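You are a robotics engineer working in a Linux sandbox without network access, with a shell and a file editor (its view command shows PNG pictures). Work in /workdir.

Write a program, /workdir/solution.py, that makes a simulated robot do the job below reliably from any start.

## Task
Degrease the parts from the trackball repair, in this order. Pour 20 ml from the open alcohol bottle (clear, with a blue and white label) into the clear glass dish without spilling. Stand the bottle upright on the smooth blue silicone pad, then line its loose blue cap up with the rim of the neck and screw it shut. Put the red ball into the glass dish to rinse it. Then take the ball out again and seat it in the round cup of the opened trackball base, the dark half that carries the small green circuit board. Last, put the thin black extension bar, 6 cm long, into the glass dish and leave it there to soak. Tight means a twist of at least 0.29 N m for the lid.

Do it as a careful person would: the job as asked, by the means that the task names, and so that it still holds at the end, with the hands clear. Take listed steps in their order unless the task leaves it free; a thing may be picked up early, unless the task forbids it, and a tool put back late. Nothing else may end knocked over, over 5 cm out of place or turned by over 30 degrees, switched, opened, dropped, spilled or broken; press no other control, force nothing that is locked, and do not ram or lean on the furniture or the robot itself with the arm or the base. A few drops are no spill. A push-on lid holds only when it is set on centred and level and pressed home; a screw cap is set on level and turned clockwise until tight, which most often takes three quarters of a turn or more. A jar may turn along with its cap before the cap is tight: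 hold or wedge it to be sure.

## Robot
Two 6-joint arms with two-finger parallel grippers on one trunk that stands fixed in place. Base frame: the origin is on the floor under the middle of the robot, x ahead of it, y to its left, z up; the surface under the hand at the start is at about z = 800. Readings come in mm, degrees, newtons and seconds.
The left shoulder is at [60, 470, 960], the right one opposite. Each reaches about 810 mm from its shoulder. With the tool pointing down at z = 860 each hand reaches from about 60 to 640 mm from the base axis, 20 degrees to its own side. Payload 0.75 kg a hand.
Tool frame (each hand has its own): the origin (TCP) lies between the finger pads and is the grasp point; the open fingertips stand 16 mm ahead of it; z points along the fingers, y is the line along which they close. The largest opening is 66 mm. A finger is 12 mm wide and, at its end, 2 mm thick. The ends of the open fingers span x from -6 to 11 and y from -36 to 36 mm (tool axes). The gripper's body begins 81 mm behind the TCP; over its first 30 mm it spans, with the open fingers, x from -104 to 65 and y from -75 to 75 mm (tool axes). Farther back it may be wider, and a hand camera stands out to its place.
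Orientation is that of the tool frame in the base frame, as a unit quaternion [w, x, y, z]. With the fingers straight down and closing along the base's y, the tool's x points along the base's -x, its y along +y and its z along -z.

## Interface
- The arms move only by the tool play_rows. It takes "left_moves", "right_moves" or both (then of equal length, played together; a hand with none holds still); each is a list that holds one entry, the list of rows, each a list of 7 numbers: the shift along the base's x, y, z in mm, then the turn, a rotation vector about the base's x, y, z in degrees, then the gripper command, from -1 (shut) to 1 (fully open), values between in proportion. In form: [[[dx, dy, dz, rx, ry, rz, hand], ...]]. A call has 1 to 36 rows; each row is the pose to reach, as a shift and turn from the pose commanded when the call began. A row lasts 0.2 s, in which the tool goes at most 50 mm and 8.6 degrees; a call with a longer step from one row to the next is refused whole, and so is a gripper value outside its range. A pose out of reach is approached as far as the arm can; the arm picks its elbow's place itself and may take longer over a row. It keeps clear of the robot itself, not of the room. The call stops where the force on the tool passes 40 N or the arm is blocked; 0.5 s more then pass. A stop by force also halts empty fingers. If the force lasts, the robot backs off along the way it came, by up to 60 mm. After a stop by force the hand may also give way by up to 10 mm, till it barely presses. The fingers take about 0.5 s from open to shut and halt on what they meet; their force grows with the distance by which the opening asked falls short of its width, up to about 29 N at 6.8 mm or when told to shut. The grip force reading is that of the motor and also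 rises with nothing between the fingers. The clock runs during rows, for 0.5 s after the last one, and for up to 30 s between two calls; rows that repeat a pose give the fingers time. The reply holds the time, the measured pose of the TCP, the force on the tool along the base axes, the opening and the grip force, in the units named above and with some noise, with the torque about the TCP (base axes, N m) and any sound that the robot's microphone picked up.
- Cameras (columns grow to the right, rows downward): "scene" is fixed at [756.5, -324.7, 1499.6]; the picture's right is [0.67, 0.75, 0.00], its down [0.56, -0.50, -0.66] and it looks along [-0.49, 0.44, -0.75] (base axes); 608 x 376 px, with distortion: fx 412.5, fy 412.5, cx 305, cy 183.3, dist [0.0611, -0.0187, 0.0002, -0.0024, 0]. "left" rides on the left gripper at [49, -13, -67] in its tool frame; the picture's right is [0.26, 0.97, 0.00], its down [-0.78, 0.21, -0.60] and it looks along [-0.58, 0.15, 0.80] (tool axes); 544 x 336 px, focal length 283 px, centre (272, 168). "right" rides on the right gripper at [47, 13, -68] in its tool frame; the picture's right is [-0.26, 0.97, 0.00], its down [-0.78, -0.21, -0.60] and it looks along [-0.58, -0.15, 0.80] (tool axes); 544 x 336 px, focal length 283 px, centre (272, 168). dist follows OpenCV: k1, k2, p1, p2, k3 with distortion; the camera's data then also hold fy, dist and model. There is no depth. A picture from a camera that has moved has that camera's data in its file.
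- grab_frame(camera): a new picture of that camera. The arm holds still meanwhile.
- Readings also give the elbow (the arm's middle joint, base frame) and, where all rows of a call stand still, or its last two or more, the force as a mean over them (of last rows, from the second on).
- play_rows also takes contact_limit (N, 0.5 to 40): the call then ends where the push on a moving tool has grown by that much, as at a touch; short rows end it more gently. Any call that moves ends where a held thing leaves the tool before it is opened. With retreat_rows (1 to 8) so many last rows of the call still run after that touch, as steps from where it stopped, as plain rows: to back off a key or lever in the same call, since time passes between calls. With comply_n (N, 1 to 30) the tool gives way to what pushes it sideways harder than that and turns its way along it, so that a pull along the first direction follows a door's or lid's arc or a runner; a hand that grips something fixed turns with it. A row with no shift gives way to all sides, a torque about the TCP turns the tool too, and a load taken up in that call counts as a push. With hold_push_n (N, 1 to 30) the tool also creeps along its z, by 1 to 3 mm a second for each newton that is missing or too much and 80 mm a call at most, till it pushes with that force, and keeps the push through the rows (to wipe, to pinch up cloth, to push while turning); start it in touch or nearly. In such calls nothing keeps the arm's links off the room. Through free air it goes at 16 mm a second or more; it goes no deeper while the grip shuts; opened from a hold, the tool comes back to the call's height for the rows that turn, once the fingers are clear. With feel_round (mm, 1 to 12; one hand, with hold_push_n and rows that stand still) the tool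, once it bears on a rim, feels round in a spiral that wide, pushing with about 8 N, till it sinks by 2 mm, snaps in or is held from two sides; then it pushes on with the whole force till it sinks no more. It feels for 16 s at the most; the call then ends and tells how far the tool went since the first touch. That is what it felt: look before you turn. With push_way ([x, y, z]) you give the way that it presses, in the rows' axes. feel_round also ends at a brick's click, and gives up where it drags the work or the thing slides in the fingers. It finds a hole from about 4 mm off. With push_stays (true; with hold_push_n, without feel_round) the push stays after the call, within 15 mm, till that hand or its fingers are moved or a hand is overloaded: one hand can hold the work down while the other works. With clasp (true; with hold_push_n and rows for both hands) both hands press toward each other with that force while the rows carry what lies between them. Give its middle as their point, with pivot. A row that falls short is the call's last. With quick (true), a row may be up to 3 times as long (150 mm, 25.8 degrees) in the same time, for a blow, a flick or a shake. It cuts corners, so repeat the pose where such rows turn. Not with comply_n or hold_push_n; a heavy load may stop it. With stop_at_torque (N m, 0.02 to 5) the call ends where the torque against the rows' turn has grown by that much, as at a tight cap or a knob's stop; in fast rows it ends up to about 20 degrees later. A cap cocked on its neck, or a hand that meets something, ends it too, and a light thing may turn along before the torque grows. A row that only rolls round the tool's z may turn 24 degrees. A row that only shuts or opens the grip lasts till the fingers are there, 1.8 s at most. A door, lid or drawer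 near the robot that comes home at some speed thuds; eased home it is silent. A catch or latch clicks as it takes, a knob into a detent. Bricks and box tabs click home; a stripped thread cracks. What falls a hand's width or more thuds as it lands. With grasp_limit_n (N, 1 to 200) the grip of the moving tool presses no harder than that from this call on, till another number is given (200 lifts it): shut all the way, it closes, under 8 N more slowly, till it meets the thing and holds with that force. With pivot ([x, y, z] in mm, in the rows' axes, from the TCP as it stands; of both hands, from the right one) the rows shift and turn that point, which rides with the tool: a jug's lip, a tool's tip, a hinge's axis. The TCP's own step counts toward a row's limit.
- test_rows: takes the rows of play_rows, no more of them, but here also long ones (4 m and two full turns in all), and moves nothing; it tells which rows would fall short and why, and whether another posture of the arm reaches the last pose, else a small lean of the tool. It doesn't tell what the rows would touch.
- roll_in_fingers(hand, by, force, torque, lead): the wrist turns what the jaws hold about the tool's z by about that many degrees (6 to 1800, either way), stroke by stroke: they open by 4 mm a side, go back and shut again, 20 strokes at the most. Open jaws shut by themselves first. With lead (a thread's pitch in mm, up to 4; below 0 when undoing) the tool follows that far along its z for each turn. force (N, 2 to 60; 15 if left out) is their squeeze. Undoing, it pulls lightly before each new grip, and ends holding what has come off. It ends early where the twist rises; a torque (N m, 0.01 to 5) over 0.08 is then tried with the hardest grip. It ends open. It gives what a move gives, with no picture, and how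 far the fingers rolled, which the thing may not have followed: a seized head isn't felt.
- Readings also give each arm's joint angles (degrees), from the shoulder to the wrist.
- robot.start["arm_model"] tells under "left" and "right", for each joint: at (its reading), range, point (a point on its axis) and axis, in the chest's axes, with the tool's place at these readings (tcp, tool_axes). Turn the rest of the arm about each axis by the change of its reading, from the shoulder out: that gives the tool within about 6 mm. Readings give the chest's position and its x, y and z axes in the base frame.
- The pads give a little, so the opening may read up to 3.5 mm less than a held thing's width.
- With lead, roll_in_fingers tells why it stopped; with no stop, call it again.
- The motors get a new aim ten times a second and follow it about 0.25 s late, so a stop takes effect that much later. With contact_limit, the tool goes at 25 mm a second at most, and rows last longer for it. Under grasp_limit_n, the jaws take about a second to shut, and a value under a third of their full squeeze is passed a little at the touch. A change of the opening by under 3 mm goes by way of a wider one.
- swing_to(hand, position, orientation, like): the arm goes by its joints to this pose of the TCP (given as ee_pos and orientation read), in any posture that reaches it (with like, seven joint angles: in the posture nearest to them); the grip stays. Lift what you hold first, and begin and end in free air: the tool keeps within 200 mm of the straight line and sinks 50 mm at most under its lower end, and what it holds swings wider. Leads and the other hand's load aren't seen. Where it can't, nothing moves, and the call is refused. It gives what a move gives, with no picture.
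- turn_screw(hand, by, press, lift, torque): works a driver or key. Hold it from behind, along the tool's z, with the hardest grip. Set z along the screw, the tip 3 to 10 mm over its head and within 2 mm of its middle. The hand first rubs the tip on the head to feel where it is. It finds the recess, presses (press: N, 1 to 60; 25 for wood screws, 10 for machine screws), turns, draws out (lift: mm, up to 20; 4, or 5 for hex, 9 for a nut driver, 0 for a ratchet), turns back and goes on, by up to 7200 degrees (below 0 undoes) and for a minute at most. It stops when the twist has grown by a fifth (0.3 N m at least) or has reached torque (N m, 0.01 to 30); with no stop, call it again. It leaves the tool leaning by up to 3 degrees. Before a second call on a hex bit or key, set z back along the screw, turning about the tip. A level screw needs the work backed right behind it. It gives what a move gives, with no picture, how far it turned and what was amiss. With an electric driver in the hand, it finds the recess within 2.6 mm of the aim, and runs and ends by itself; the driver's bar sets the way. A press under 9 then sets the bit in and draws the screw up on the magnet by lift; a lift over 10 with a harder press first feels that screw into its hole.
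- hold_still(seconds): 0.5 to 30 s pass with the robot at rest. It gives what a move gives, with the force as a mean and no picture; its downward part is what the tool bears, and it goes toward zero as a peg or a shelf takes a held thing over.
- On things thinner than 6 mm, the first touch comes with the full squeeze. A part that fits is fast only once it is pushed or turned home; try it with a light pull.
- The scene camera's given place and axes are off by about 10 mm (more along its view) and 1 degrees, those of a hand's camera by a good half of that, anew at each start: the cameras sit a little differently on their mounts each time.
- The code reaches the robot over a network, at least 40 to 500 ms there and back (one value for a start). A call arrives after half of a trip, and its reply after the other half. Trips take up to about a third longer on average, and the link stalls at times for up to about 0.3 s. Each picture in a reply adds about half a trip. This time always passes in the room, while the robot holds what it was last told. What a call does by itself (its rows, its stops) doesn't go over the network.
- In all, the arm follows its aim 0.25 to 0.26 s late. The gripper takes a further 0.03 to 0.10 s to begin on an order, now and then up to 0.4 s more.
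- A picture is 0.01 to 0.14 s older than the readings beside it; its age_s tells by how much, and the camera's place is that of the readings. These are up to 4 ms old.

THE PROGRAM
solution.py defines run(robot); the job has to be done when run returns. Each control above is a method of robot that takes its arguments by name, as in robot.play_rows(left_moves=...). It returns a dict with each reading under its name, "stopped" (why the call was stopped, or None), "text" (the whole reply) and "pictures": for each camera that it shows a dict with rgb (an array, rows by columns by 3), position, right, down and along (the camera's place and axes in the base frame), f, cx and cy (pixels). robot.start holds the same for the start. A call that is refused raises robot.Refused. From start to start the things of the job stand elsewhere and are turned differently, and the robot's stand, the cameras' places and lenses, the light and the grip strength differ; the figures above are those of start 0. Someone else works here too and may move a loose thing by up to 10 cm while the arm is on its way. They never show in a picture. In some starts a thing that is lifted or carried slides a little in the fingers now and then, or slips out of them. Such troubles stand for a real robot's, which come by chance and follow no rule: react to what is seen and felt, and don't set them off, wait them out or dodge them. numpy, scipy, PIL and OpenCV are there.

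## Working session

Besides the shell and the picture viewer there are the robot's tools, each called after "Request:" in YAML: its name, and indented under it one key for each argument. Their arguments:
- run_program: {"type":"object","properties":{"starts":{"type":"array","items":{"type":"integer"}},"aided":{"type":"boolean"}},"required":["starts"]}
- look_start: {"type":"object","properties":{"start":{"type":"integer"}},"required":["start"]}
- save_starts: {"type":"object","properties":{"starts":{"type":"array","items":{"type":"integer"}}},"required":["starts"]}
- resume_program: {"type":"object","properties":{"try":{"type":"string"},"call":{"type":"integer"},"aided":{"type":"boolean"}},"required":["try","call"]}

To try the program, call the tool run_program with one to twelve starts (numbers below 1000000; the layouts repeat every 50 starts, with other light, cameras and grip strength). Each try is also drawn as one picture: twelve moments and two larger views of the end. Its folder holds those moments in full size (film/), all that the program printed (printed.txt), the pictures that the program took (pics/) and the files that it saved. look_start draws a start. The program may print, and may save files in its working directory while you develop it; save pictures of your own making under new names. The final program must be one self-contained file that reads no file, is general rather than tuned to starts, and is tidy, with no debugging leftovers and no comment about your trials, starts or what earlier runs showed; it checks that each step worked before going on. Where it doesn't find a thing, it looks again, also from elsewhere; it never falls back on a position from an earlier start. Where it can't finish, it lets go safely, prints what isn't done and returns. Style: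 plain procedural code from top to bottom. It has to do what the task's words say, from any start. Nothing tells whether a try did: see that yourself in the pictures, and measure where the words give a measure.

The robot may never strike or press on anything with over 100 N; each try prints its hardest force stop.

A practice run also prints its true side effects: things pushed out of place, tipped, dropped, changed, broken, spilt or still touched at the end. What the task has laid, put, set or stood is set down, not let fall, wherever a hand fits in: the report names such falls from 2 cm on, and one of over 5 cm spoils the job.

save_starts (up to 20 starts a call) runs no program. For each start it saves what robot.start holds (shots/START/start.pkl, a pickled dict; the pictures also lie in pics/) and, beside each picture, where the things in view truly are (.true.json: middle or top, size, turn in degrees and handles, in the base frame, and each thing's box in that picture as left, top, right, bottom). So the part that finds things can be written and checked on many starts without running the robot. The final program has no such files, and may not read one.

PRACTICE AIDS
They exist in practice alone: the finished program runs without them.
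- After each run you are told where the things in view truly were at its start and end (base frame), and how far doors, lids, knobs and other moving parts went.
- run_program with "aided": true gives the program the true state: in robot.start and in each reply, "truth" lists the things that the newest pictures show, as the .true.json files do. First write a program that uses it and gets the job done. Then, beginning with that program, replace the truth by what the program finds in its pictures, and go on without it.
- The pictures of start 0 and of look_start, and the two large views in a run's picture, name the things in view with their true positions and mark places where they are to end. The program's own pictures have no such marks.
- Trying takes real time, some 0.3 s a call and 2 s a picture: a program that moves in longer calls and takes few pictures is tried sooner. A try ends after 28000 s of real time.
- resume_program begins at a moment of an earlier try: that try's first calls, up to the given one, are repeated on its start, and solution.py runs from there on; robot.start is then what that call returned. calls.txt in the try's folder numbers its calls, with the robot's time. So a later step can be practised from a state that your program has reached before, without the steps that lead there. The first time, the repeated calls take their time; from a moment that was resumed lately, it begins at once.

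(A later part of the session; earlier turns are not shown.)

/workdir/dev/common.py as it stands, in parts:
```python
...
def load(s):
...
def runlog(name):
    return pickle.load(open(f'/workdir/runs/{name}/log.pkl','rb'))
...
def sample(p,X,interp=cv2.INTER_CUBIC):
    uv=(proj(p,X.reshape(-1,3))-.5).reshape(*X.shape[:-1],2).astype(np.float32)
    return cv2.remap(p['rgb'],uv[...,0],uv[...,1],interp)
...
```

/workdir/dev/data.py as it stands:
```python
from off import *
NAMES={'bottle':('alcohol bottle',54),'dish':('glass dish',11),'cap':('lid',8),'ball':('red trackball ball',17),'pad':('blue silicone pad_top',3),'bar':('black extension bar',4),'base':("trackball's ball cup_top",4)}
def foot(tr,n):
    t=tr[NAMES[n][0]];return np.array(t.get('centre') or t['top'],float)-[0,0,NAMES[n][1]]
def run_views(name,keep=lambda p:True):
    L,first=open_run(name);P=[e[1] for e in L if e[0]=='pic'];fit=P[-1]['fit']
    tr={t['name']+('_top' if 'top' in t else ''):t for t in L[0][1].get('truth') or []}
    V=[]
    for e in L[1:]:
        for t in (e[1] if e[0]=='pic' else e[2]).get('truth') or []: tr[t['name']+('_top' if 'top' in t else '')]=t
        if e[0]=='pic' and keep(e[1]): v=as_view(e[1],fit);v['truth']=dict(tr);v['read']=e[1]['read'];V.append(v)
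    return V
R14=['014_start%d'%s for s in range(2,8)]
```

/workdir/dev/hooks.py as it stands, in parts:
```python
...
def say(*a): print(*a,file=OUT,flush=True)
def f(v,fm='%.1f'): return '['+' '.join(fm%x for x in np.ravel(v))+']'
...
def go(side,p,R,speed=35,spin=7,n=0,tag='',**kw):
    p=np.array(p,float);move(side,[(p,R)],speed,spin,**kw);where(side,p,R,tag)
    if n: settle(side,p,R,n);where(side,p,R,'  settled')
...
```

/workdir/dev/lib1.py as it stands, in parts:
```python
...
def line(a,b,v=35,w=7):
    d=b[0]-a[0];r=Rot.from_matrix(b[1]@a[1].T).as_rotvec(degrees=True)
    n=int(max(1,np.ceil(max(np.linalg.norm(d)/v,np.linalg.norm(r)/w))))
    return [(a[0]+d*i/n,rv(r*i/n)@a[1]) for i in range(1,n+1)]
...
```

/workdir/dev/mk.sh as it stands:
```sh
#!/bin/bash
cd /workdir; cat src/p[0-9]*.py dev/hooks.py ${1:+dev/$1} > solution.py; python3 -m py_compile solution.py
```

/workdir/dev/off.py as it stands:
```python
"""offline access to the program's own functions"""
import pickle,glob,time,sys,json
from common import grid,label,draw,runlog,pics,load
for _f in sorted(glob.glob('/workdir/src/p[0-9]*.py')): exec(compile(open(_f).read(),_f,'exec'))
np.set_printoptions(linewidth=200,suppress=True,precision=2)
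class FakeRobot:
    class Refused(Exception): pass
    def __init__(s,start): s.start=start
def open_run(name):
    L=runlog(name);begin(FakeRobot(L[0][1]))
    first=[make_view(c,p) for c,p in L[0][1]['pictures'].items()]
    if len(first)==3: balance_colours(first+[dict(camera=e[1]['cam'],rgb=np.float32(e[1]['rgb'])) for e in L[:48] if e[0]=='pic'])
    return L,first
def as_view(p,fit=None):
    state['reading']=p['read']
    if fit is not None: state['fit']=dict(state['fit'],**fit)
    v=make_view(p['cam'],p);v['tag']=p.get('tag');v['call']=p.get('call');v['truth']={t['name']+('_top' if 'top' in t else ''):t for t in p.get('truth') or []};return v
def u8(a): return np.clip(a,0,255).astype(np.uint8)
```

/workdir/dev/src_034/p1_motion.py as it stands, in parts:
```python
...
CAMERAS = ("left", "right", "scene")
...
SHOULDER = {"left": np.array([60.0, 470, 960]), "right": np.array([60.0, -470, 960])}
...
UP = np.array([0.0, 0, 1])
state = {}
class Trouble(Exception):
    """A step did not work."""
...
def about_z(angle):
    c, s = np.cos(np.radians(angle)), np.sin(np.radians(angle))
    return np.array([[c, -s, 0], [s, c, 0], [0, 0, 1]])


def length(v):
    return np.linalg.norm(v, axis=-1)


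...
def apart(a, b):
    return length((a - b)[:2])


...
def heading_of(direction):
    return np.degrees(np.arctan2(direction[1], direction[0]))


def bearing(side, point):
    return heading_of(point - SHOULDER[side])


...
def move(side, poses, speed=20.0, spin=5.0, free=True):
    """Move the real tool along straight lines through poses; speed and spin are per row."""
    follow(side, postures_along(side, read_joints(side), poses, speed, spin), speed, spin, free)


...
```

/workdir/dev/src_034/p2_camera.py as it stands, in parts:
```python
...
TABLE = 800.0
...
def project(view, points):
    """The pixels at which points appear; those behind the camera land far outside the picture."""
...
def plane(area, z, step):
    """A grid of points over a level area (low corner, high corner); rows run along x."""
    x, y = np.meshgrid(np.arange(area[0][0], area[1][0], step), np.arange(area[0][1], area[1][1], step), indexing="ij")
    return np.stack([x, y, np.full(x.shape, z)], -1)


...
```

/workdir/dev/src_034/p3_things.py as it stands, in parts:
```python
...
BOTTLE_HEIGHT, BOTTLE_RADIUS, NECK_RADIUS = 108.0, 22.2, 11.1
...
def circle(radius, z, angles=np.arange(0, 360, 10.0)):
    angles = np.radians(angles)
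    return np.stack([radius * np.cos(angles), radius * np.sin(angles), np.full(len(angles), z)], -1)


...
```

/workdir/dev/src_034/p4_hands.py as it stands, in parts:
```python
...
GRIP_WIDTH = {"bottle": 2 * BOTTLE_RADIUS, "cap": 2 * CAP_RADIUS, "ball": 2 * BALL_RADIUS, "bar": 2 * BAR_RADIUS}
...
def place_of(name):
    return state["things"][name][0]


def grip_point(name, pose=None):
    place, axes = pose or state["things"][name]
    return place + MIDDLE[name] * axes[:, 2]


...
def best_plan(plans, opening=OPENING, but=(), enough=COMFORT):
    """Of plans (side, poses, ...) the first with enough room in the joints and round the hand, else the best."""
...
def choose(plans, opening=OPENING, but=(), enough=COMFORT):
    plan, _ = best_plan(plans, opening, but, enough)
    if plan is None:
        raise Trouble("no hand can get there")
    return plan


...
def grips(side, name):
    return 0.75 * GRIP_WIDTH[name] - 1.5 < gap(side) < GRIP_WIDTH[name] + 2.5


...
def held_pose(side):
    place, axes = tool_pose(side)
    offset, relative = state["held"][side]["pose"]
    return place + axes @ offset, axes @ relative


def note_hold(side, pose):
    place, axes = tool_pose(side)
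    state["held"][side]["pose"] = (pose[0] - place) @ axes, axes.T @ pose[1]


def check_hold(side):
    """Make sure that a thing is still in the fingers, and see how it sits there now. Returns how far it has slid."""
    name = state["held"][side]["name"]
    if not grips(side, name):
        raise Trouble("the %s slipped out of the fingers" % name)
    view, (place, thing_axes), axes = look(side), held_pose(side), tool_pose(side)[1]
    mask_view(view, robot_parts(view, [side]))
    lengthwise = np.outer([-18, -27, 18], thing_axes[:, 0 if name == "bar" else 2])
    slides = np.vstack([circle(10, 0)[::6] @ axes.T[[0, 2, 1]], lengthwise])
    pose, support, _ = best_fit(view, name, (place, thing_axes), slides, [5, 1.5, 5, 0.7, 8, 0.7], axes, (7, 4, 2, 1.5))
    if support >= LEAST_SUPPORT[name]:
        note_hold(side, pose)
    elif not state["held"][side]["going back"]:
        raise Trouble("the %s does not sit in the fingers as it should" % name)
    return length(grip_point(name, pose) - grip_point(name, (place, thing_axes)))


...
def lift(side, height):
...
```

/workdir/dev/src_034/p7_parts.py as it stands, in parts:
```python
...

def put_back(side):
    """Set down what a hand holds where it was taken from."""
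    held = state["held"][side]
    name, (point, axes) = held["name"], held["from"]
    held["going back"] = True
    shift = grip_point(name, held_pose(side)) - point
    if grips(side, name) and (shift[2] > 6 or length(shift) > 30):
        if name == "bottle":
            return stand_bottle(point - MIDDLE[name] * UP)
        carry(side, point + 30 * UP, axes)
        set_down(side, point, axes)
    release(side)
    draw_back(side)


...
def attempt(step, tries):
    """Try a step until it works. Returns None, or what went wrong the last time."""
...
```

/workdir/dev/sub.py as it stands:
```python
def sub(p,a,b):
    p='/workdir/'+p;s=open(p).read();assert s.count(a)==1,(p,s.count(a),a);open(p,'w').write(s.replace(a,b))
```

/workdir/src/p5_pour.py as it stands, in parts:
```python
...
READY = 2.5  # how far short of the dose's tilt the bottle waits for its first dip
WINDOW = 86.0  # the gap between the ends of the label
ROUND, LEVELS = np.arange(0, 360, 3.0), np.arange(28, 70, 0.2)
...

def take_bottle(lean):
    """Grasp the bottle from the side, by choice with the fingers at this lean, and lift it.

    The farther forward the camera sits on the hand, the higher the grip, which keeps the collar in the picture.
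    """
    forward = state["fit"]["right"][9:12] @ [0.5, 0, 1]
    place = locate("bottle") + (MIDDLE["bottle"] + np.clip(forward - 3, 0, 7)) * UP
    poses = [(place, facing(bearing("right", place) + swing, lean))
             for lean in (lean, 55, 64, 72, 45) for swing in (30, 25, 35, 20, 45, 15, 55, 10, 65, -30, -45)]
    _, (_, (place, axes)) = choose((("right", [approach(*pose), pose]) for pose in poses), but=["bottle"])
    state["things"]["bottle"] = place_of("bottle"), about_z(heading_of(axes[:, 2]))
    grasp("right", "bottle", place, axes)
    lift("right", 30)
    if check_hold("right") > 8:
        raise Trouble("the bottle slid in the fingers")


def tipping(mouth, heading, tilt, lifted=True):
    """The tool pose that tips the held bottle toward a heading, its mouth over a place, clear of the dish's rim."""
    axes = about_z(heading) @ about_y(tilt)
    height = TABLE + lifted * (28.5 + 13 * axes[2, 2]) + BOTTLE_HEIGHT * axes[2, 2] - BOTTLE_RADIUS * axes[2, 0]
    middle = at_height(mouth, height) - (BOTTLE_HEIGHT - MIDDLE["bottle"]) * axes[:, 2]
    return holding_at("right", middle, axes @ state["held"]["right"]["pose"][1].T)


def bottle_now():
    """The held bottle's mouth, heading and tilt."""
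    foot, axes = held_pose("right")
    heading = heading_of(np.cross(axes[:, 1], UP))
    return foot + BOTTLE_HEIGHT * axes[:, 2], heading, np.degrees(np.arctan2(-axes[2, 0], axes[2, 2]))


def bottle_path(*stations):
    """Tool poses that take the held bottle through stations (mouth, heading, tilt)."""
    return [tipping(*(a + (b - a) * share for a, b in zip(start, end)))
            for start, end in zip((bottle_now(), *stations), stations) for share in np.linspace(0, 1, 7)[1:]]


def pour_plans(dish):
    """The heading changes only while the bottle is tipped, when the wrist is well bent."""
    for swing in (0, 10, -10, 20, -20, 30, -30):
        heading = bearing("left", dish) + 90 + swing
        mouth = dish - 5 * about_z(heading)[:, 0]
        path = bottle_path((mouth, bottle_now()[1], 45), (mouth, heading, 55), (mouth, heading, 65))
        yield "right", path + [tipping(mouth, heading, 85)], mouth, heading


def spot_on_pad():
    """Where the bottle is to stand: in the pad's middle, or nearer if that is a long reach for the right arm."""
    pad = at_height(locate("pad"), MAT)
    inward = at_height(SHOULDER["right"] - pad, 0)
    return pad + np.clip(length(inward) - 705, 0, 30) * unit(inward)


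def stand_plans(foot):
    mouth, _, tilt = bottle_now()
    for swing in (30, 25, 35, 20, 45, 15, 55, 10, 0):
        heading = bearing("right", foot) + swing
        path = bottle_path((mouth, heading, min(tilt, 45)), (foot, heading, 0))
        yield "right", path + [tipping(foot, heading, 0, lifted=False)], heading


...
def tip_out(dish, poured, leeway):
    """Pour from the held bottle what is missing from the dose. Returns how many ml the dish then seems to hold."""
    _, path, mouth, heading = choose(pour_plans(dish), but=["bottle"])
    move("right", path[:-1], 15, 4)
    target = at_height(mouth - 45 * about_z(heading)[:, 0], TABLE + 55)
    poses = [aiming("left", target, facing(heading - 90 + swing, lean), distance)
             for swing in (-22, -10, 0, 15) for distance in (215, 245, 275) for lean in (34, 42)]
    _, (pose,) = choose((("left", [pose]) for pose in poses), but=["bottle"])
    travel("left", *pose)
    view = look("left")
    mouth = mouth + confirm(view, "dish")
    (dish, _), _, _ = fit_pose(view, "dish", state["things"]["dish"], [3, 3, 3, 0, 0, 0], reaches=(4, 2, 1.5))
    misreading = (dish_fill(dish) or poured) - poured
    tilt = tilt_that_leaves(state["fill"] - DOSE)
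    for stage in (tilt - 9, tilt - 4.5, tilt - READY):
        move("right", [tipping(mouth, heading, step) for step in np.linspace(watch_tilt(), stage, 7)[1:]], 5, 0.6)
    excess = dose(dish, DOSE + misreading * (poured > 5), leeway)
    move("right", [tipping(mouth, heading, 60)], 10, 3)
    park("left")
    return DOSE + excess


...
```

```bash
cd /workdir/dev; python3 - <<'E'
from sub import sub
p='src/p5_pour.py'
sub(p,'''    height = TABLE + lifted * (28.5 + 13 * axes[2, 2]) + BOTTLE_HEIGHT * axes[2, 2] - BOTTLE_RADIUS * axes[2, 0]
''','''    heel = TABLE + lifted * np.interp(tilt, [0, 30, 90], [30, 40, 28.5])
    height = heel + BOTTLE_HEIGHT * axes[2, 2] - BOTTLE_RADIUS * axes[2, 0]
''')
sub(p,'''def pour_plans(dish):
    """The heading changes only while the bottle is tipped, when the wrist is well bent."""
    for swing in (0, 10, -10, 20, -20, 30, -30):
        heading = bearing("left", dish) + 90 + swing
        mouth = dish - 5 * about_z(heading)[:, 0]
        path = bottle_path((mouth, bottle_now()[1], 45), (mouth, heading, 55), (mouth, heading, 65))
        yield "right", path + [tipping(mouth, heading, 85)], mouth, heading
''','''def pour_plans(dish):
    """Ways to tip the bottle over the dish, side on to the left hand's camera."""
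    for swing in (0, 10, -10, 20, -20, 30, -30):
        heading = bearing("left", dish) + 90 + swing
        mouth = dish - 5 * about_z(heading)[:, 0]
        yield "right", [tipping(mouth, heading, tilt) for tilt in (55, 70, 85)], mouth, heading


def ways_to_pour(dish, mouth, heading):
    """The open bottle goes upright round the dish, and is tipped from as far behind it as the arm allows.

    Its heading changes much only once it is tipped, when the wrist is well bent.
    """
    here, first, _ = bottle_now()
    for short, turned in [(short, turned) for short in (20, 50, 80, 120, 160) for turned in (0, -12, 12, 25)]:
        angles = np.linspace(heading_of(here - dish) % 360, first + turned + 180 - short, 5)[1:]
        upright = [(place, first + turned, 0) for place in dish + circle(82, 0, angles)]
        yield "right", bottle_path(*upright, (mouth, first + turned, 45), (mouth, heading, 55), (mouth, heading, 65))
''')
sub(p,'''    _, path, mouth, heading = choose(pour_plans(dish), but=["bottle"])
    move("right", path[:-1], 15, 4)
''','''    _, _, mouth, heading = choose(pour_plans(dish), but=["bottle"])
    move(*choose(ways_to_pour(dish, mouth, heading), but=["bottle"], enough=14), 15, 4)
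''')
E
ls; ls ../shots | wc -l; cat common.py | head -30
```

```text
at.py
ba0.py
ba1.py
bar.py
capst.py
common.py
cp.py
data.py
det.py
dishds.py
dl.py
ds.py
dv.py
dv10.py
dv2.py
dv3.py
dv4.py
dv5.py
dv6.py
dv7.py
dv8.py
dv9.py
dw.py
dw2.py
e1.py
e10.py
e11.py
e12.py
e13.py
e2.py
e3.py
e4.py
e5.py
e6.py
e7.py
e8.py
e9.py
ev.py
ev2.py
fm.py
fm2.py
fm3.py
fm4.py
forces.py
fr0.py
fs.py
hb.py
hb2.py
hb3.py
hooks.py
kin0.py
lay.py
lay2.py
lay3.py
lay4.py
lev.py
lev2.py
lib0.py
lib1.py
lib2.py
lv.sh
marks.py
mk.sh
moved.py
mv.py
obs.py
off.py
out.sh
pl.py
pours.py
s.py
sh.py
slip.py
slipper.py
src_034
sub.py
t.py
t2.py
t_b.py
t_bar.py
t_bar2.py
t_d.py
tr.py
tr2.py
v.sh
vol.py
wb.py
40
import pickle, json, glob, numpy as np, cv2
def load(s):
    st=pickle.load(open(f'/workdir/shots/{s}/start.pkl','rb'))
    tr={}
    for c in ('scene','left','right'):
        for t in json.load(open(f'/workdir/shots/{s}/pics/000_{c}.true.json'))['things']:
            k=t['name']+('_top' if 'top' in t else '')
            tr.setdefault(k,dict(t)); tr[k].pop('box',None)
            if 'box' in t: tr[k]['box_'+c]=t['box']
    return st,tr
def camR(p): return np.array([p['right'],p['down'],p['along']],float).T
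def proj(p,X):
    X=np.atleast_2d(np.asarray(X,float)); c=(X-np.asarray(p['position']))@camR(p)
    x=c[:,0]/c[:,2];y=c[:,1]/c[:,2]
    if 'dist' in p:
        k1,k2,p1,p2,k3=p['dist'];r2=x*x+y*y;g=1+k1*r2+k2*r2*r2+k3*r2**3
        x,y=x*g+2*p1*x*y+p2*(r2+2*x*x),y*g+p1*(r2+2*y*y)+2*p2*x*y
    return np.c_[p['f']*x+p['cx'],p.get('fy',p['f'])*y+p['cy']]
def circ(c,r,n=40):
    a=np.linspace(0,2*np.pi,n); return np.c_[c[0]+r*np.cos(a),c[1]+r*np.sin(a),np.full(n,c[2])]
def draw(im,uv,col=(255,255,0),s=1,closed=False):
    cv2.polylines(im,[np.round((np.clip(uv,-3000,3000)*s)*16).astype(np.int32)],closed,col,1,cv2.LINE_AA,4)
def grid(ims,n,name,s=1):
    ims=list(ims)
    h=max(i.shape[0] for i in ims);w=max(i.shape[1] for i in ims)
    ims=[np.pad(i,((0,h-i.shape[0]),(0,w-i.shape[1]),(0,0))) for i in ims]
    while len(ims)%n: ims.append(np.zeros_like(ims[0]))
    g=np.vstack([np.hstack(ims[i:i+n]) for i in range(0,len(ims),n)])
    if s!=1: g=cv2.resize(g,None,fx=s,fy=s,interpolation=cv2.INTER_CUBIC if s>1 else cv2.INTER_AREA)
    cv2.imwrite('/workdir/view/'+name+'.png',g[...,::-1])
```

```bash
cd /workdir/dev; cat > way.py <<'E'
from data import *
import off
open_run('037_start335');state['fit']={c:np.zeros(15) for c in CAMERAS}
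POSE={}
off.tool_pose=lambda s:POSE[s]
off.locate=lambda n,s=None:place_of(n)
def fgrasp(side,name,p,R):
    POSE[side]=(p,R);state['held'][side]={'name':name,'from':(grip_point(name),R),'going back':False};off.note_hold(side,state['things'][name])
off.grasp=fgrasp
def flift(s,h): POSE[s]=(POSE[s][0]+h*UP,POSE[s][1])
off.lift=flift;off.check_hold=lambda s:0
rng=np.random.default_rng(0)
for s in list(range(40))*(1+len(sys.argv[1:])):
    _,tr=load(s)
    state['things']={n:(foot(tr,n),np.eye(3)) for n in NAMES if NAMES[n][0] in tr};state['held']={}
    if sys.argv[1:]:
        while 1:
            d=foot(tr,'dish')+circle(rng.uniform(40,100),0,[rng.uniform(0,360)])[0]
            if apart(d,place_of('bottle'))>75 and apart(d,place_of('ball'))>85 and apart(d,place_of('cap'))>65 and d[0]<480: break
        state['things']['dish']=d,np.eye(3)
    dish=place_of('dish');b=place_of('bottle');t0=time.time()
    take_bottle(np.clip(apart(dish, SHOULDER["right"]) / 5 - 40, 57, 72))
    sw=bottle_now()[1]-bearing('right',b)
    pl,r1=best_plan(pour_plans(dish),but=['bottle'])
    if not pl: print(s,dish,'no pour');continue
    _,_,mouth,heading=pl
    W=list(ways_to_pour(dish,mouth,heading));w,r2=best_plan(W,but=['bottle'],enough=14)
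    r0=best_plan([('right',bottle_path((mouth, bottle_now()[1], 45), (mouth, heading, 55), (mouth, heading, 65)))],but=['bottle'])[1]
    k=[i for i,x in enumerate(W) if x is w]
    POSE['right']=tipping(mouth,heading,60)
    S=list(stand_plans(spot_on_pad()));w,r3=best_plan(S,but=['bottle']);k3=[i for i,x in enumerate(S) if x is w]
    if not sys.argv[1:] or min(r1,r2,r3)<10: print(s,b[:2].round(),dish[:2].round(),'sw%.0f pour%.0f(%.0f) way%s %.0f direct %.0f stand%s %.0f  %.1fs'%(sw,heading-bearing('left',dish)-90,r1,k,r2,r0,k3,r3,time.time()-t0))
E
python3 way.py
```

```text
0 [317.  31.] [400. -87.] sw45 pour0(24) way[0] 14 direct 24 stand[1] 22  0.1s
1 [378. -20.] [ 396. -123.] sw35 pour0(24) way[0] 14 direct 24 stand[0] 24  0.0s
2 [313. -44.] [ 348. -249.] sw30 pour0(24) way[0] 14 direct 24 stand[0] 24  0.0s
3 [254. 117.] [ 391. -109.] sw30 pour0(24) way[0] 14 direct 24 stand[3] 14  0.1s
4 [296. -36.] [ 376. -146.] sw25 pour0(24) way[0] 14 direct 22 stand[1] 23  0.1s
5 [309. -29.] [ 319. -145.] sw25 pour0(24) way[0] 14 direct 20 stand[1] 23  0.1s
6 [357. -22.] [ 374. -172.] sw30 pour0(24) way[0] 14 direct 24 stand[1] 23  0.1s
7 [297. -11.] [ 352. -186.] sw30 pour0(24) way[0] 14 direct 24 stand[0] 24  0.0s
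8 [327. -63.] [429. -80.] sw30 pour0(24) way[0] 14 direct 24 stand[1] 23  0.1s
9 [264.  23.] [ 362. -157.] sw30 pour0(24) way[0] 14 direct 24 stand[1] 23  0.1s
10 [278.  -1.] [ 312. -120.] sw25 pour0(24) way[0] 14 direct 20 stand[1] 23  0.1s
11 [304. 108.] [ 361. -143.] sw30 pour0(24) way[0] 14 direct 24 stand[1] 23  0.1s
12 [409. -30.] [ 401. -136.] sw35 pour0(24) way[0] 14 direct 24 stand[0] 24  0.0s
13 [312. 138.] [ 381. -140.] sw30 pour0(24) way[0] 14 direct 24 stand[1] 23  0.1s
14 [291.  78.] [ 348. -110.] sw30 pour0(24) way[0] 14 direct 24 stand[1] 23  0.1s
15 [354. -75.] [440. -90.] sw30 pour0(24) way[0] 14 direct 24 stand[1] 23  0.1s
16 [384.  23.] [ 381. -149.] sw30 pour0(24) way[0] 14 direct 24 stand[1] 23  0.1s
17 [240. -64.] [ 391. -173.] sw30 pour0(24) way[0] 14 direct 24 stand[0] 24  0.0s
18 [262.  95.] [310. -46.] sw30 pour0(24) way[0] 14 direct 24 stand[3] 14  0.1s
19 [ 350. -104.] [447. -60.] sw30 pour0(24) way[0] 14 direct 24 stand[0] 15  0.1s
20 [324. 168.] [ 388. -176.] sw30 pour0(24) way[0] 14 direct 24 stand[3] 14  0.1s
21 [276. 129.] [391. -49.] sw30 pour0(24) way[0] 14 direct 24 stand[1] 11  0.1s
22 [368.  44.] [ 326. -118.] sw30 pour0(24) way[0] 14 direct 24 stand[1] 23  0.1s
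23 [ 331. -127.] [439. -66.] sw35 pour0(24) way[0] 14 direct 24 stand[0] 18  0.1s
24 [265. -38.] [ 407. -133.] sw30 pour0(24) way[0] 14 direct 24 stand[0] 24  0.0s
25 [ 335. -146.] [ 407. -271.] sw20 pour0(24) way[0] 14 direct 18 stand[0] 24  0.0s
26 [270. -32.] [ 335. -159.] sw30 pour0(24) way[0] 14 direct 24 stand[1] 23  0.1s
27 [353. -11.] [ 317. -129.] sw25 pour0(24) way[0] 14 direct 18 stand[1] 23  0.1s
28 [280.  17.] [ 377. -134.] sw30 pour0(24) way[0] 14 direct 24 stand[1] 23  0.1s
29 [279.   3.] [392. -69.] sw20 pour0(24) way[0] 14 direct 17 stand[1] 23  0.1s
30 [372.  28.] [ 370. -107.] sw30 pour0(24) way[0] 14 direct 24 stand[1] 23  0.1s
31 [365.  29.] [418. -94.] sw-30 pour0(24) way[1] 14 direct 21 stand[1] 23  0.1s
32 [323.   5.] [ 383. -261.] sw30 pour0(24) way[0] 14 direct 24 stand[0] 24  0.0s
33 [308.  40.] [ 339. -142.] sw30 pour0(24) way[0] 14 direct 24 stand[1] 23  0.1s
34 [399. -18.] [ 347. -185.] sw30 pour0(24) way[0] 14 direct 24 stand[0] 24  0.0s
35 [328.   2.] [ 324. -120.] sw30 pour0(24) way[0] 14 direct 24 stand[1] 23  0.1s
36 [281.  18.] [341. -85.] sw25 pour0(24) way[0] 14 direct 20 stand[1] 23  0.1s
37 [267.  37.] [ 369. -148.] sw30 pour0(24) way[0] 14 direct 24 stand[3] 14  0.1s
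38 [245.  67.] [ 297. -116.] sw30 pour0(24) way[0] 14 direct 24 stand[1] 23  0.1s
39 [298.  -3.] [413. -33.] sw30 pour0(24) way[0] 14 direct 24 stand[0] 5  0.1s
```

```bash
cd /workdir/dev; python3 - <<'E'
from sub import sub
p='src/p5_pour.py'
sub(p,'''def take_bottle(lean):''','''def check_bottle():
    if check_hold("right") > 8:
        raise Trouble("the bottle slid in the fingers")


def take_bottle(lean):''')
sub(p,'''    lift("right", 30)
    if check_hold("right") > 8:
        raise Trouble("the bottle slid in the fingers")
''','''    lift("right", 30)
    check_bottle()
''')
sub(p,'''        yield "right", bottle_path(*upright, (mouth, first + turned, 45), (mouth, heading, 55), (mouth, heading, 65))
''','''        tipped = [(mouth, first + turned, 45), (mouth, heading, 55), (mouth, heading, 65)]
        yield "right", bottle_path(*upright, *tipped), upright, tipped
''')
sub(p,'''    move(*choose(ways_to_pour(dish, mouth, heading), but=["bottle"], enough=14), 15, 4)
''','''    for stations in choose(ways_to_pour(dish, mouth, heading), but=["bottle"], enough=14)[2:]:
        move("right", bottle_path(*stations), *BOTTLE_PACE)
        check_bottle()
''')
sub(p,'''WINDOW = 86.0''','''BOTTLE_PACE = 5.0, 4.0  # so slow that a bottle which slides down onto the bench is not dragged over
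WINDOW = 86.0''')
sub(p,'''    check_hold("right")
    held, tool_axes''','''    check_bottle()
    held, tool_axes''')
sub(p,'''        path = bottle_path((mouth, heading, min(tilt, 45)), (foot, heading, 0))
''','''        path = bottle_path((mouth, heading, min(tilt, 45)), ((mouth + foot) / 2, heading, 0), (foot, heading, 0))
''')
sub(p,'''    move("right", path[:-1], 15, 4)
    check_hold''','''    move("right", path[:-1], *BOTTLE_PACE)
    check_hold''')
p='src/p4_hands.py'
sub(p,"np.outer([-18, -27, 18],","np.outer([-18, -27, -35, 18],")
E
python3 way.py | awk '{print $(NF-2),$(NF-1)}' | tr '\n' ';'; echo; python3 way.py 1 1 1
```

```text
stand[1] 22;stand[0] 24;stand[0] 24;stand[3] 14;stand[1] 23;stand[1] 23;stand[1] 23;stand[0] 24;stand[1] 23;stand[1] 23;stand[1] 22;stand[1] 23;stand[0] 24;stand[1] 23;stand[1] 23;stand[1] 23;stand[1] 23;stand[0] 24;stand[3] 10;stand[0] 15;stand[3] 14;stand[1] 11;stand[1] 23;stand[0] 18;stand[0] 24;stand[0] 24;stand[1] 23;stand[1] 22;stand[1] 23;stand[1] 23;stand[1] 23;stand[1] 23;stand[0] 24;stand[1] 23;stand[0] 24;stand[1] 23;stand[1] 23;stand[3] 14;stand[1] 20;stand[5] 5;
0 [317.  31.] [390.  -9.] sw-30 pour0(24) way[0] 14 direct 20 stand[3] 7  0.1s
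39 [298.  -3.] [456. -52.] sw30 pour10(20) way[0] 14 direct 24 stand[5] 5  0.1s
8 [327. -63.] [391.  -8.] sw30 pour0(24) way[0] 14 direct 24 stand[3] 6  0.1s
21 [276. 129.] [395.  11.] sw20 pour20(6) way[0] 14 direct 20 stand[5] 5  0.1s
19 [ 350. -104.] [390.  -9.] sw30 pour0(24) way[0] 14 direct 24 stand[3] 7  0.1s
```

```bash
cd /workdir/dev; python3 - <<'E'
from sub import sub
p='src/p7_parts.py'
sub(p,'''def put_back(side):
    """Set down what a hand holds where it was taken from."""
    held = state["held"][side]
    name, (point, axes) = held["name"], held["from"]
    held["going back"] = True
    shift = grip_point(name, held_pose(side)) - point
    if grips(side, name) and (shift[2] > 6 or length(shift) > 30):
''','''def would_fall(side):
    """Whether a hand still has its thing, and the thing would fall or tip over if it were let go."""
    name, pose = state["held"][side]["name"], held_pose(side)
    shift = grip_point(name, pose) - state["held"][side]["from"][0]
    unsafe = pose[1][2, 2] < 0.94 if name == "bottle" else length(shift) > 30
    return grips(side, name) and (shift[2] > 6 or unsafe)


def put_back(side):
    """Set down what a hand holds where it was taken from, unless it rests on the bench already."""
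    held = state["held"][side]
    name, (point, axes) = held["name"], held["from"]
    held["going back"] = True
    if would_fall(side):
        check_hold(side)
    if would_fall(side):
''')
E
cat > e14.py <<'E'

# emulated slips of the bottle: the fingers open for a moment in the n-th call after a grasp
PLAN=[[(3,0,3),(6,3,3),(9,1,2)]]
_order2=order;CNT=[0,None]
def order(name,**kw):
    h=state['held'].get('right')
    if name=='play_rows' and 'right_moves' in kw and h and h['name']=='bottle':
        if CNT[1] is not h: CNT[:]=[0,h]
        CNT[0]+=1;rows=kw['right_moves'][0]
        if PLAN[0] and CNT[0]==PLAN[0][0][0] and not h['going back']:
            _,k,m=PLAN[0].pop(0);say('  SLIP',NCALL[0],k,m,len(rows));CNT[0]=1000
            for r in rows[k:k+m]: r[6]=2*(GRIP_WIDTH['bottle']+4)/66-1
    return _order2(name,**kw)
def exp(robot):
    for s in (survey,pour):
        r=attempt(s,6)
        if r: print('FAILED',s.__name__,r)
E
./mk.sh e14.py
```

```text
(no output)
```

Request:
run_program:
  starts: [301,305,339,317]
  aided: true

```text
start 301: the program ran to its end; ended at 403 s after 191 calls; force stops 0; side effects: alcohol tipped; spilled 42 ml or g; something was spilt; picture: runs/039_start301/film.png
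truly, at the start (base frame, mm): alcohol bottle middle [378.0, -20.0, 854.0], turned -111.0 degrees; glass dish middle [396.0, -123.0, 811.0], turned -119.0 degrees; blue silicone pad top [420.0, 100.0, 803.0], turned -90.0 degrees; red trackball ball middle [500.0, -240.0, 824.0], turned -90.0 degrees; trackball's ball cup top [591.0, -5.0, 807.0], turned -90.0 degrees; black extension bar middle [558.0, -100.0, 807.0], turned -90.0 degrees; blue silicone pad middle [420.0, 100.0, 801.0], turned -90.0 degrees; lid middle [460.0, -30.0, 808.0], turned -90.0 degrees; small white dish middle [500.0, -240.0, 810.0], turned -90.0 degrees; battery test button middle [512.0, -300.0, 819.0], slid to -0.0 (shut 0.0, open 2.0); battery tester middle [550.0, -300.0, 816.0], turned -90.0 degrees; grey and purple screwdriver middle [645.0, -134.0, 814.0], turned 97.0 degrees; trackball base middle [614.0, -21.0, 814.0], turned -90.0 degrees
truly, at the end (base frame, mm): alcohol bottle middle [326.0, -27.0, 822.0], turned 178.0 degrees; glass dish middle [396.0, -123.0, 811.0], turned -119.0 degrees; blue silicone pad top [420.0, 100.0, 803.0], turned -90.0 degrees; red trackball ball middle [500.0, -240.0, 824.0], turned -90.0 degrees; trackball's ball cup top [591.0, -5.0, 807.0], turned -90.0 degrees; black extension bar middle [558.0, -100.0, 807.0], turned -90.0 degrees; battery test button middle [512.0, -300.0, 819.0], slid to -0.0 (shut 0.0, open 2.0); small white dish middle [500.0, -240.0, 810.0], turned -90.0 degrees; battery tester middle [550.0, -300.0, 816.0], turned -90.0 degrees; cooling fan rotor middle [560.0, -440.0, 810.0], turned to -0.0 degrees (shut 0.0, open 360.0); small cooling fan middle [560.0, -440.0, 809.0], turned -90.0 degrees; blue silicone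 pad middle [420.0, 100.0, 801.0], turned -90.0 degrees
truly, parts that move: battery test button slides from 0 (shut) to 2 (open) mm: -0 at the start, -0 to -0 on the way, -0 at the end; crocodile clip jaw turns from 0 (shut) to 24 (open) degrees: -0 at the start, -0 to -0 on the way, -0 at the end; scroll wheel turns from 0 (shut) to 360 (open) degrees: 0 at the start, 0 to 0 on the way, 0 at the end; battery tester contact slides from 0 (shut) to 3 (open) mm: -0 at the start, -0 to -0 on the way, -0 at the end; cooling fan rotor turns from 0 (shut) to 360 (open) degrees: -0 at the start, -0 to -0 on the way, -0 at the end
Setback: something slipped in the right fingers.
Setback: something slipped in the right fingers.
Setback: no hand can get there.
Setback: no hand can get there.
Setback: no hand can get there.
Setback: no hand can get there.
FAILED w no hand can get there

start 305: the program ran to its end; ended at 427 s after 206 calls; force stops 0; side effects: alcohol is still touched; picture: runs/039_start305/film.png
truly, at the start (base frame, mm): alcohol bottle middle [309.0, -29.0, 854.0], turned 148.0 degrees; glass dish middle [319.0, -145.0, 811.0], turned 44.0 degrees; blue silicone pad top [420.0, 150.0, 803.0], turned -90.0 degrees; red trackball ball middle [500.0, -190.0, 824.0], turned -90.0 degrees; trackball's ball cup top [591.0, 45.0, 807.0], turned -90.0 degrees; black extension bar middle [558.0, -50.0, 807.0], turned -90.0 degrees; battery test button middle [512.0, -250.0, 819.0], slid to -0.0 (shut 0.0, open 2.0); small white dish middle [500.0, -190.0, 810.0], turned -90.0 degrees; battery tester middle [550.0, -250.0, 816.0], turned -90.0 degrees; blue silicone pad middle [420.0, 150.0, 801.0], turned -90.0 degrees; cooling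 fan rotor middle [560.0, -390.0, 810.0], turned to -0.0 degrees (shut 0.0, open 360.0); lid middle [460.0, 20.0, 808.0], turned -90.0 degrees; small cooling fan middle [560.0, -390.0, 809.0], turned -90.0 degrees; cooling fan lead middle [694.0, -331.0, 860.0]; steel screw dish middle [665.0, -285.0, 809.0], turned -90.0 degrees; grey and purple screwdriver middle [645.0, -84.0, 814.0], turned 97.0 degrees
truly, at the end (base frame, mm): alcohol bottle middle [192.0, -99.0, 848.0], turned -93.0 degrees; glass dish middle [319.0, -145.0, 811.0], turned 44.0 degrees; blue silicone pad top [420.0, 150.0, 803.0], turned -90.0 degrees; red trackball ball middle [500.0, -190.0, 824.0], turned -90.0 degrees; trackball's ball cup top [591.0, 45.0, 807.0], turned -90.0 degrees; black extension bar middle [558.0, -50.0, 807.0], turned -90.0 degrees; battery test button middle [512.0, -250.0, 819.0], slid to -0.0 (shut 0.0, open 2.0); blue silicone pad middle [420.0, 150.0, 801.0], turned -90.0 degrees; cooling fan rotor middle [560.0, -390.0, 810.0], turned to -0.0 degrees (shut 0.0, open 360.0); small white dish middle [500.0, -190.0, 810.0], turned -90.0 degrees; small cooling fan middle [560.0, -390.0, 809.0], turned -90.0 degrees; battery tester middle [550.0, -250.0, 816.0], turned -90.0 degrees; battery charger middle [570.0, -530.0, 819.0], turned -90.0 degrees
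truly, parts that move: battery test button slides from 0 (shut) to 2 (open) mm: -0 at the start, -0 to -0 on the way, -0 at the end; cooling fan rotor turns from 0 (shut) to 360 (open) degrees: -0 at the start, -0 to -0 on the way, -0 at the end; charge button slides from 0 (shut) to 2 (open) mm: -0 at the start, -0 to -0 on the way, -0 at the end; scroll wheel turns from 0 (shut) to 360 (open) degrees: 0 at the start, 0 to 0 on the way, 0 at the end; crocodile clip jaw turns from 0 (shut) to 24 (open) degrees: -0 at the start, -0 to -0 on the way, -0 at the end; battery tester contact slides from 0 (shut) to 3 (open) mm: -0 at the start, -0 to -0 on the way, -0 at the end
Setback: something slipped in the right fingers.
Setback: the bottle slid in the fingers.
Setback: something slipped in the right fingers.
Setback: the bottle is no longer where it was.
Setback: the bottle is no longer where it was.
Setback: the bottle is no longer where it was.
FAILED w the bottle is no longer where it was

start 339: the program ran to its end; ended at 673 s after 357 calls; force stops 0; side effects: alcohol tipped; spilled 58 ml or g; something was spilt; picture: runs/039_start339/film.png
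truly, at the start (base frame, mm): alcohol bottle middle [298.0, -3.0, 854.0], turned 117.0 degrees; glass dish middle [413.0, -33.0, 811.0], turned 157.0 degrees; blue silicone pad top [420.0, 200.0, 803.0], turned -90.0 degrees; red trackball ball middle [500.0, -140.0, 824.0], turned -90.0 degrees; trackball's ball cup top [591.0, 95.0, 807.0], turned -90.0 degrees; black extension bar middle [558.0, 0.0, 807.0], turned -90.0 degrees; lid middle [460.0, 70.0, 808.0], turned -90.0 degrees; blue silicone pad middle [420.0, 200.0, 801.0], turned -90.0 degrees; small white dish middle [500.0, -140.0, 810.0], turned -90.0 degrees; battery test button middle [512.0, -200.0, 819.0], slid to -0.0 (shut 0.0, open 2.0); battery tester contact middle [548.0, -200.0, 828.0], slid to -0.0 (shut 0.0, open 3.0); battery tester middle [550.0, -200.0, 816.0], turned -90.0 degrees; grey and purple screwdriver middle [645.0, -34.0, 814.0], turned 97.0 degrees; trackball base middle [614.0, 79.0, 814.0], turned -90.0 degrees
truly, at the end (base frame, mm): alcohol bottle middle [201.0, 72.0, 67.0], turned 152.0 degrees; glass dish middle [414.0, -30.0, 811.0], turned 157.0 degrees; red trackball ball middle [500.0, -140.0, 824.0], turned -90.0 degrees; trackball's ball cup top [591.0, 95.0, 807.0], turned -90.0 degrees; black extension bar middle [558.0, 0.0, 807.0], turned -90.0 degrees; blue silicone pad middle [420.0, 200.0, 801.0], turned -90.0 degrees; battery test button middle [512.0, -200.0, 819.0], slid to -0.0 (shut 0.0, open 2.0); cooling fan rotor middle [560.0, -340.0, 810.0], turned to -0.0 degrees (shut 0.0, open 360.0); small cooling fan middle [560.0, -340.0, 809.0], turned -90.0 degrees; battery charger middle [570.0, -480.0, 819.0], turned -90.0 degrees; battery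 tester contact middle [548.0, -200.0, 828.0], slid to -0.0 (shut 0.0, open 3.0); small white dish middle [500.0, -140.0, 810.0], turned -90.0 degrees; battery tester middle [550.0, -200.0, 816.0], turned -90.0 degrees
truly, parts that move: battery test button slides from 0 (shut) to 2 (open) mm: -0 at the start, -0 to -0 on the way, -0 at the end; battery tester contact slides from 0 (shut) to 3 (open) mm: -0 at the start, -0 to -0 on the way, -0 at the end; charge button slides from 0 (shut) to 2 (open) mm: -0 at the start, -0 to -0 on the way, -0 at the end; cooling fan rotor turns from 0 (shut) to 360 (open) degrees: -0 at the start, -0 to -0 on the way, -0 at the end; scroll wheel turns from 0 (shut) to 360 (open) degrees: 0 at the start, 0 to 0 on the way, 0 at the end; crocodile clip jaw turns from 0 (shut) to 24 (open) degrees: -0 at the start, -0 to -0 on the way, -0 at the end; left charger contact slides from 0 (shut) to 3 (open) mm: -0 at the start, -0 to -0 on the way, -0 at the end; right charger contact slides from 0 (shut) to 3 (open) mm: -0 at the start, -0 to -0 on the way, -0 at the end
Setback: something slipped in the right fingers.
Setback: the bottle slid in the fingers.
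Setback: something slipped in the right fingers.
Setback: the bottle is nowhere to be seen.
Setback: the bottle is no longer where it was.
Setback: the bottle is no longer where it was.
FAILED w the bottle is no longer where it was

start 317: the program ran to its end; ended at 530 s after 248 calls; force stops 0; side effects: alcohol tipped; picture: runs/039_start317/film.png
truly, at the start (base frame, mm): alcohol bottle middle [240.0, -64.0, 854.0], turned 1.0 degrees; glass dish middle [391.0, -173.0, 811.0], turned -51.0 degrees; blue silicone pad top [420.0, 100.0, 803.0], turned -90.0 degrees; red trackball ball middle [500.0, -240.0, 824.0], turned -90.0 degrees; trackball's ball cup top [591.0, -5.0, 807.0], turned -90.0 degrees; black extension bar middle [558.0, -100.0, 807.0], turned -90.0 degrees; blue silicone pad middle [420.0, 100.0, 801.0], turned -90.0 degrees; lid middle [460.0, -30.0, 808.0], turned -90.0 degrees; small white dish middle [500.0, -240.0, 810.0], turned -90.0 degrees; battery test button middle [512.0, -300.0, 819.0], slid to -0.0 (shut 0.0, open 2.0); battery tester middle [550.0, -300.0, 816.0], turned -90.0 degrees; trackball base middle [614.0, -21.0, 814.0], turned -90.0 degrees; grey and purple screwdriver middle [645.0, -134.0, 814.0], turned 97.0 degrees; green grid mat middle [651.0, 49.0, 801.0], turned -90.0 degrees; cooling fan rotor middle [560.0, -440.0, 810.0], turned to -0.0 degrees (shut 0.0, open 360.0); small cooling fan middle [560.0, -440.0, 809.0], turned -90.0 degrees
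truly, at the end (base frame, mm): alcohol bottle middle [364.0, -210.0, 842.0], turned -7.0 degrees; glass dish middle [392.0, -169.0, 811.0], turned -52.0 degrees; blue silicone pad top [420.0, 100.0, 803.0], turned -90.0 degrees; red trackball ball middle [500.0, -240.0, 824.0], turned -90.0 degrees; trackball's ball cup top [591.0, -5.0, 807.0], turned -90.0 degrees; black extension bar middle [558.0, -100.0, 807.0], turned -90.0 degrees; battery test button middle [512.0, -300.0, 819.0], slid to -0.0 (shut 0.0, open 2.0); small white dish middle [500.0, -240.0, 810.0], turned -90.0 degrees; battery tester middle [550.0, -300.0, 816.0], turned -90.0 degrees; cooling fan rotor middle [560.0, -440.0, 810.0], turned to -0.0 degrees (shut 0.0, open 360.0); small cooling fan middle [560.0, -440.0, 809.0], turned -90.0 degrees; blue silicone pad middle [420.0, 100.0, 801.0], turned -90.0 degrees
truly, parts that move: battery test button slides from 0 (shut) to 2 (open) mm: -0 at the start, -0 to -0 on the way, -0 at the end; cooling fan rotor turns from 0 (shut) to 360 (open) degrees: -0 at the start, -0 to -0 on the way, -0 at the end; crocodile clip jaw turns from 0 (shut) to 24 (open) degrees: -0 at the start, -0 to -0 on the way, -0 at the end; charge button slides from 0 (shut) to 2 (open) mm: -0 at the start, -0 to -0 on the way, -0 at the end; scroll wheel turns from 0 (shut) to 360 (open) degrees: 0 at the start, 0 to 0 on the way, 0 at the end; battery tester contact slides from 0 (shut) to 3 (open) mm: -0 at the start, -0 to -0 on the way, -0 at the end
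Setback: something slipped in the right fingers.
Setback: something slipped in the right fingers.
Setback: the right arm was stopped.
Setback: something slipped in the right fingers.
Setback: the bottle is no longer where it was.
Setback: the bottle is no longer where it was.
Setback: the bottle is no longer where it was.
FAILED w the bottle is no longer where it was
```

```bash
cd /workdir; for d in runs/039*; do echo "== $d"; grep -E "SLIP|TROUBLE|release|put_back|stand_bottle|!!|take_bottle|tip_out|gap [123]" $d/out.txt | cut -c1-170 | sed 's/ q \[.*gap/ gap/'; done
```

```text
== runs/039_start301
> 63 164.2 take_bottle
> 76 188.1 tip_out
  room 14.0 right choose tip_out
  SLIP 76 0 3 6
  TROUBLE 78 tip_out something slipped in the right fingers
  TROUBLE 78 pour something slipped in the right fingers
> 79 193.7 put_back right
> 80 193.7 stand_bottle
  room 21.0 right choose stand_bottle
  @ 88  right [382.2 -17.8 892.4] gap 38.3
< release bottle[378 -16 856]/12/-106.0 -> bottle[388 -22 854]/0/-106.0
> 109 250.9 take_bottle
> 121 273.9 tip_out
  room 14.0 right choose tip_out
  SLIP 125 3 3 6
  TROUBLE 127 tip_out something slipped in the right fingers
  TROUBLE 127 pour something slipped in the right fingers
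> 128 286.9 put_back right
< release bottle[326 -27 822]/90/178.0 -> bottle[326 -27 822]/90/178.0
  TROUBLE 148 measure_fill no hand can get there
  TROUBLE 148 pour no hand can get there
  TROUBLE 157 measure_fill no hand can get there
  TROUBLE 157 pour no hand can get there
  TROUBLE 171 measure_fill no hand can get there
  TROUBLE 171 pour no hand can get there
  TROUBLE 185 measure_fill no hand can get there
  TROUBLE 185 pour no hand can get there
== runs/039_start305
> 59 143.8 take_bottle
> 71 164.8 tip_out
  room 14.0 right choose tip_out
  SLIP 72 0 3 6
  TROUBLE 73 tip_out something slipped in the right fingers
  TROUBLE 73 pour something slipped in the right fingers
> 74 170.3 put_back right
  @ 74  right [291.1 -61.6 906.0] gap 18.6
< release bottle[285 -61 856]/9/148.0 -> bottle[288 -53 854]/0/148.0
> 94 209.4 take_bottle
  TROUBLE 106 take_bottle the bottle slid in the fingers
  TROUBLE 106 pour the bottle slid in the fingers
> 107 233.2 put_back right
  @ 107  right [297.6 -51.8 892.6] gap 39.0
< release bottle[288 -48 856]/8/139.0 -> bottle[280 -50 854]/0/139.0
> 127 271.8 take_bottle
> 139 293.0 tip_out
  room 14.0 right choose tip_out
  SLIP 143 3 3 6
  TROUBLE 145 tip_out something slipped in the right fingers
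  TROUBLE 145 pour something slipped in the right fingers
> 146 305.5 put_back right
< release bottle[192 -102 848]/19/-96.0 -> bottle[192 -102 848]/19/-96.0
  TROUBLE 170 measure_fill the bottle is no longer where it was
  TROUBLE 170 pour the bottle is no longer where it was
  TROUBLE 188 measure_fill the bottle is no longer where it was
  TROUBLE 188 pour the bottle is no longer where it was
  TROUBLE 200 measure_fill the bottle is no longer where it was
  TROUBLE 200 pour the bottle is no longer where it was
== runs/039_start317
> 69 182.4 take_bottle
> 81 206.0 tip_out
  room 14.0 right choose tip_out
  SLIP 82 0 3 6
  TROUBLE 83 tip_out something slipped in the right fingers
  TROUBLE 83 pour something slipped in the right fingers
> 84 211.4 put_back right
  @ 84  right [273.9 -105.9 898.7] gap 29.7
< release bottle[268 -97 856]/13/5.0 -> bottle[260 -87 854]/0/4.0
> 108 260.4 take_bottle
> 120 283.8 tip_out
  room 14.0 right choose tip_out
  SLIP 124 3 3 6
  TROUBLE 126 tip_out something slipped in the right fingers
  TROUBLE 126 pour something slipped in the right fingers
> 127 296.9 put_back right
  @ 127  right [317.3 -199.6 894.3] gap 31.1
  !! 128 play_rows stopped in row 2 (right hand): the held thing left the tool; the commanded pose is now the measured one {'stopped in row 2 (right hand)': 'the held thi
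  TROUBLE 128 put_back the right arm was stopped
  TROUBLE 128 clear_hands the right arm was stopped
> 129 300.1 put_back right
< release bottle[309 -170 854]/0/11.0 -> bottle[309 -170 854]/0/11.0
> 149 339.2 take_bottle
> 161 362.2 tip_out
  room 14.0 right choose tip_out
  SLIP 169 1 2 6
  TROUBLE 170 tip_out something slipped in the right fingers
  TROUBLE 170 pour something slipped in the right fingers
> 171 378.7 put_back right
  @ 171  right [374.6 -211.4 894.6] gap 18.9
< release bottle[362 -240 855]/29/-4.0 -> bottle[364 -210 842]/62/-7.0
  TROUBLE 199 measure_fill the bottle is no longer where it was
  TROUBLE 199 pour the bottle is no longer where it was
  TROUBLE 228 measure_fill the bottle is no longer where it was
  TROUBLE 228 pour the bottle is no longer where it was
  TROUBLE 242 measure_fill the bottle is no longer where it was
  TROUBLE 242 pour the bottle is no longer where it was
== runs/039_start339
> 59 143.3 take_bottle
> 71 165.3 tip_out
  room 14.0 right choose tip_out
  SLIP 72 0 3 6
  TROUBLE 73 tip_out something slipped in the right fingers
  TROUBLE 73 pour something slipped in the right fingers
> 74 170.7 put_back right
  @ 75  right [328.1 -35.8 892.3] gap 33.8
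< release bottle[322 -28 856]/10/118.0 -> bottle[316 -21 854]/0/119.0
> 98 213.1 take_bottle
> 110 235.3 tip_out
  room 14.0 right choose tip_out
  SLIP 114 3 3 6
  TROUBLE 117 tip_out the bottle slid in the fingers
  TROUBLE 117 pour the bottle slid in the fingers
> 118 247.4 put_back right
  @ 118  right [389.0 -108.8 888.1] gap 37.0
< release bottle[385 -105 854]/2/125.0 -> bottle[383 -105 854]/0/125.0
> 141 293.3 take_bottle
> 154 315.9 tip_out
  room 14.0 right choose tip_out
  SLIP 162 1 2 6
  TROUBLE 163 tip_out something slipped in the right fingers
  TROUBLE 163 pour something slipped in the right fingers
> 164 330.3 put_back right
  !! 165 play_rows  {'heard': 'thud, thud'}
< release bottle[164 -142 352]/155/-25.0 -> bottle[201 72 67]/90/152.0
  TROUBLE 254 measure_fill the bottle is nowhere to be seen
  TROUBLE 254 pour the bottle is nowhere to be seen
  TROUBLE 339 measure_fill the bottle is no longer where it was
  TROUBLE 339 pour the bottle is no longer where it was
  TROUBLE 351 measure_fill the bottle is no longer where it was
  TROUBLE 351 pour the bottle is no longer where it was
```

```bash
cd /workdir/dev; python3 - <<'E'
import glob,os,pickle,numpy as np,collections
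from common import runlog
D=collections.defaultdict(list)
for d in sorted(glob.glob('/workdir/runs/03[1-48]_start*')):
    r=os.path.basename(d);L=runlog(r);S=pickle.load(open(d+'/states.pkl','rb'));first={}
    for n in range(1,len(L)):
        e=L[n]
        if e[0]=='pic' or n-1 not in S: continue
        st,rd,_=pickle.loads(S[n-1])
        for s in('left','right'):
            h=st['held'].get(s)
            if not h: first.pop(s,None);continue
            g=e[2].get(s+'_finger_gap')
            if g is None: continue
            first.setdefault(s,rd[s+'_finger_gap']);D[h['name']].append((round(rd[s+'_finger_gap']-g,1),round(first[s]-g,1),r[1:3]+r[9:],n))
for k,v in D.items(): print(k,len(v),sorted(v)[::-1][:8])
E
python3 - <<'E'
import sys;sys.path.insert(0,'/workdir/dev')
from data import *
V=run_views('038_start305',lambda p:p['cam']=='scene')
v=V[0];P=plane((np.array([120.,-400]),np.array([320.,200])),800,.5)
im=u8(sample(v['rgb'],project(v,P)))
for x in range(140,320,20): cv2.line(im,(0,(x-120)*2),(30,(x-120)*2),(255,255,0));cv2.putText(im,str(x),(32,(x-120)*2+4),0,.4,(255,255,0))
cv2.imwrite('/workdir/view/edge.png',im[...,::-1])
E
```

```text
bottle 4325 [(27.0, 27.0, '38301', 76), (24.6, 24.6, '38305', 73), (20.4, 20.4, '31106', 79), (1.4, 1.7, '38352', 142), (0.9, 0.9, '38305', 181), (0.7, 1.3, '31103', 119), (0.5, 0.8, '32118', 148), (0.4, 20.8, '31106', 83)]
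cap 1201 [(0.5, 0.5, '34230', 187), (0.4, 0.4, '34221', 202), (0.3, 0.3, '34234', 205), (0.3, 0.3, '34223', 198), (0.3, 0.3, '34212', 211), (0.3, 0.3, '33114', 206), (0.3, 0.0, '31113', 155), (0.2, 0.4, '38352', 236)]
ball 682 [(0.2, 0.2, '38335', 332), (0.1, 0.1, '34212', 347), (0.0, 0.0, '38357', 348), (0.0, 0.0, '38357', 347), (0.0, 0.0, '38357', 346), (0.0, 0.0, '38357', 344), (0.0, 0.0, '38357', 342), (0.0, 0.0, '38357', 341)]
bar 349 [(0.8, 0.8, '34236', 381), (0.8, 0.8, '33135', 343), (0.8, 0.8, '32117', 369), (0.7, 0.7, '34212', 393), (0.6, 0.8, '38326', 397), (0.6, 0.8, '31125', 343), (0.6, 0.6, '33111', 368), (0.5, 0.5, '34229', 341)]
```

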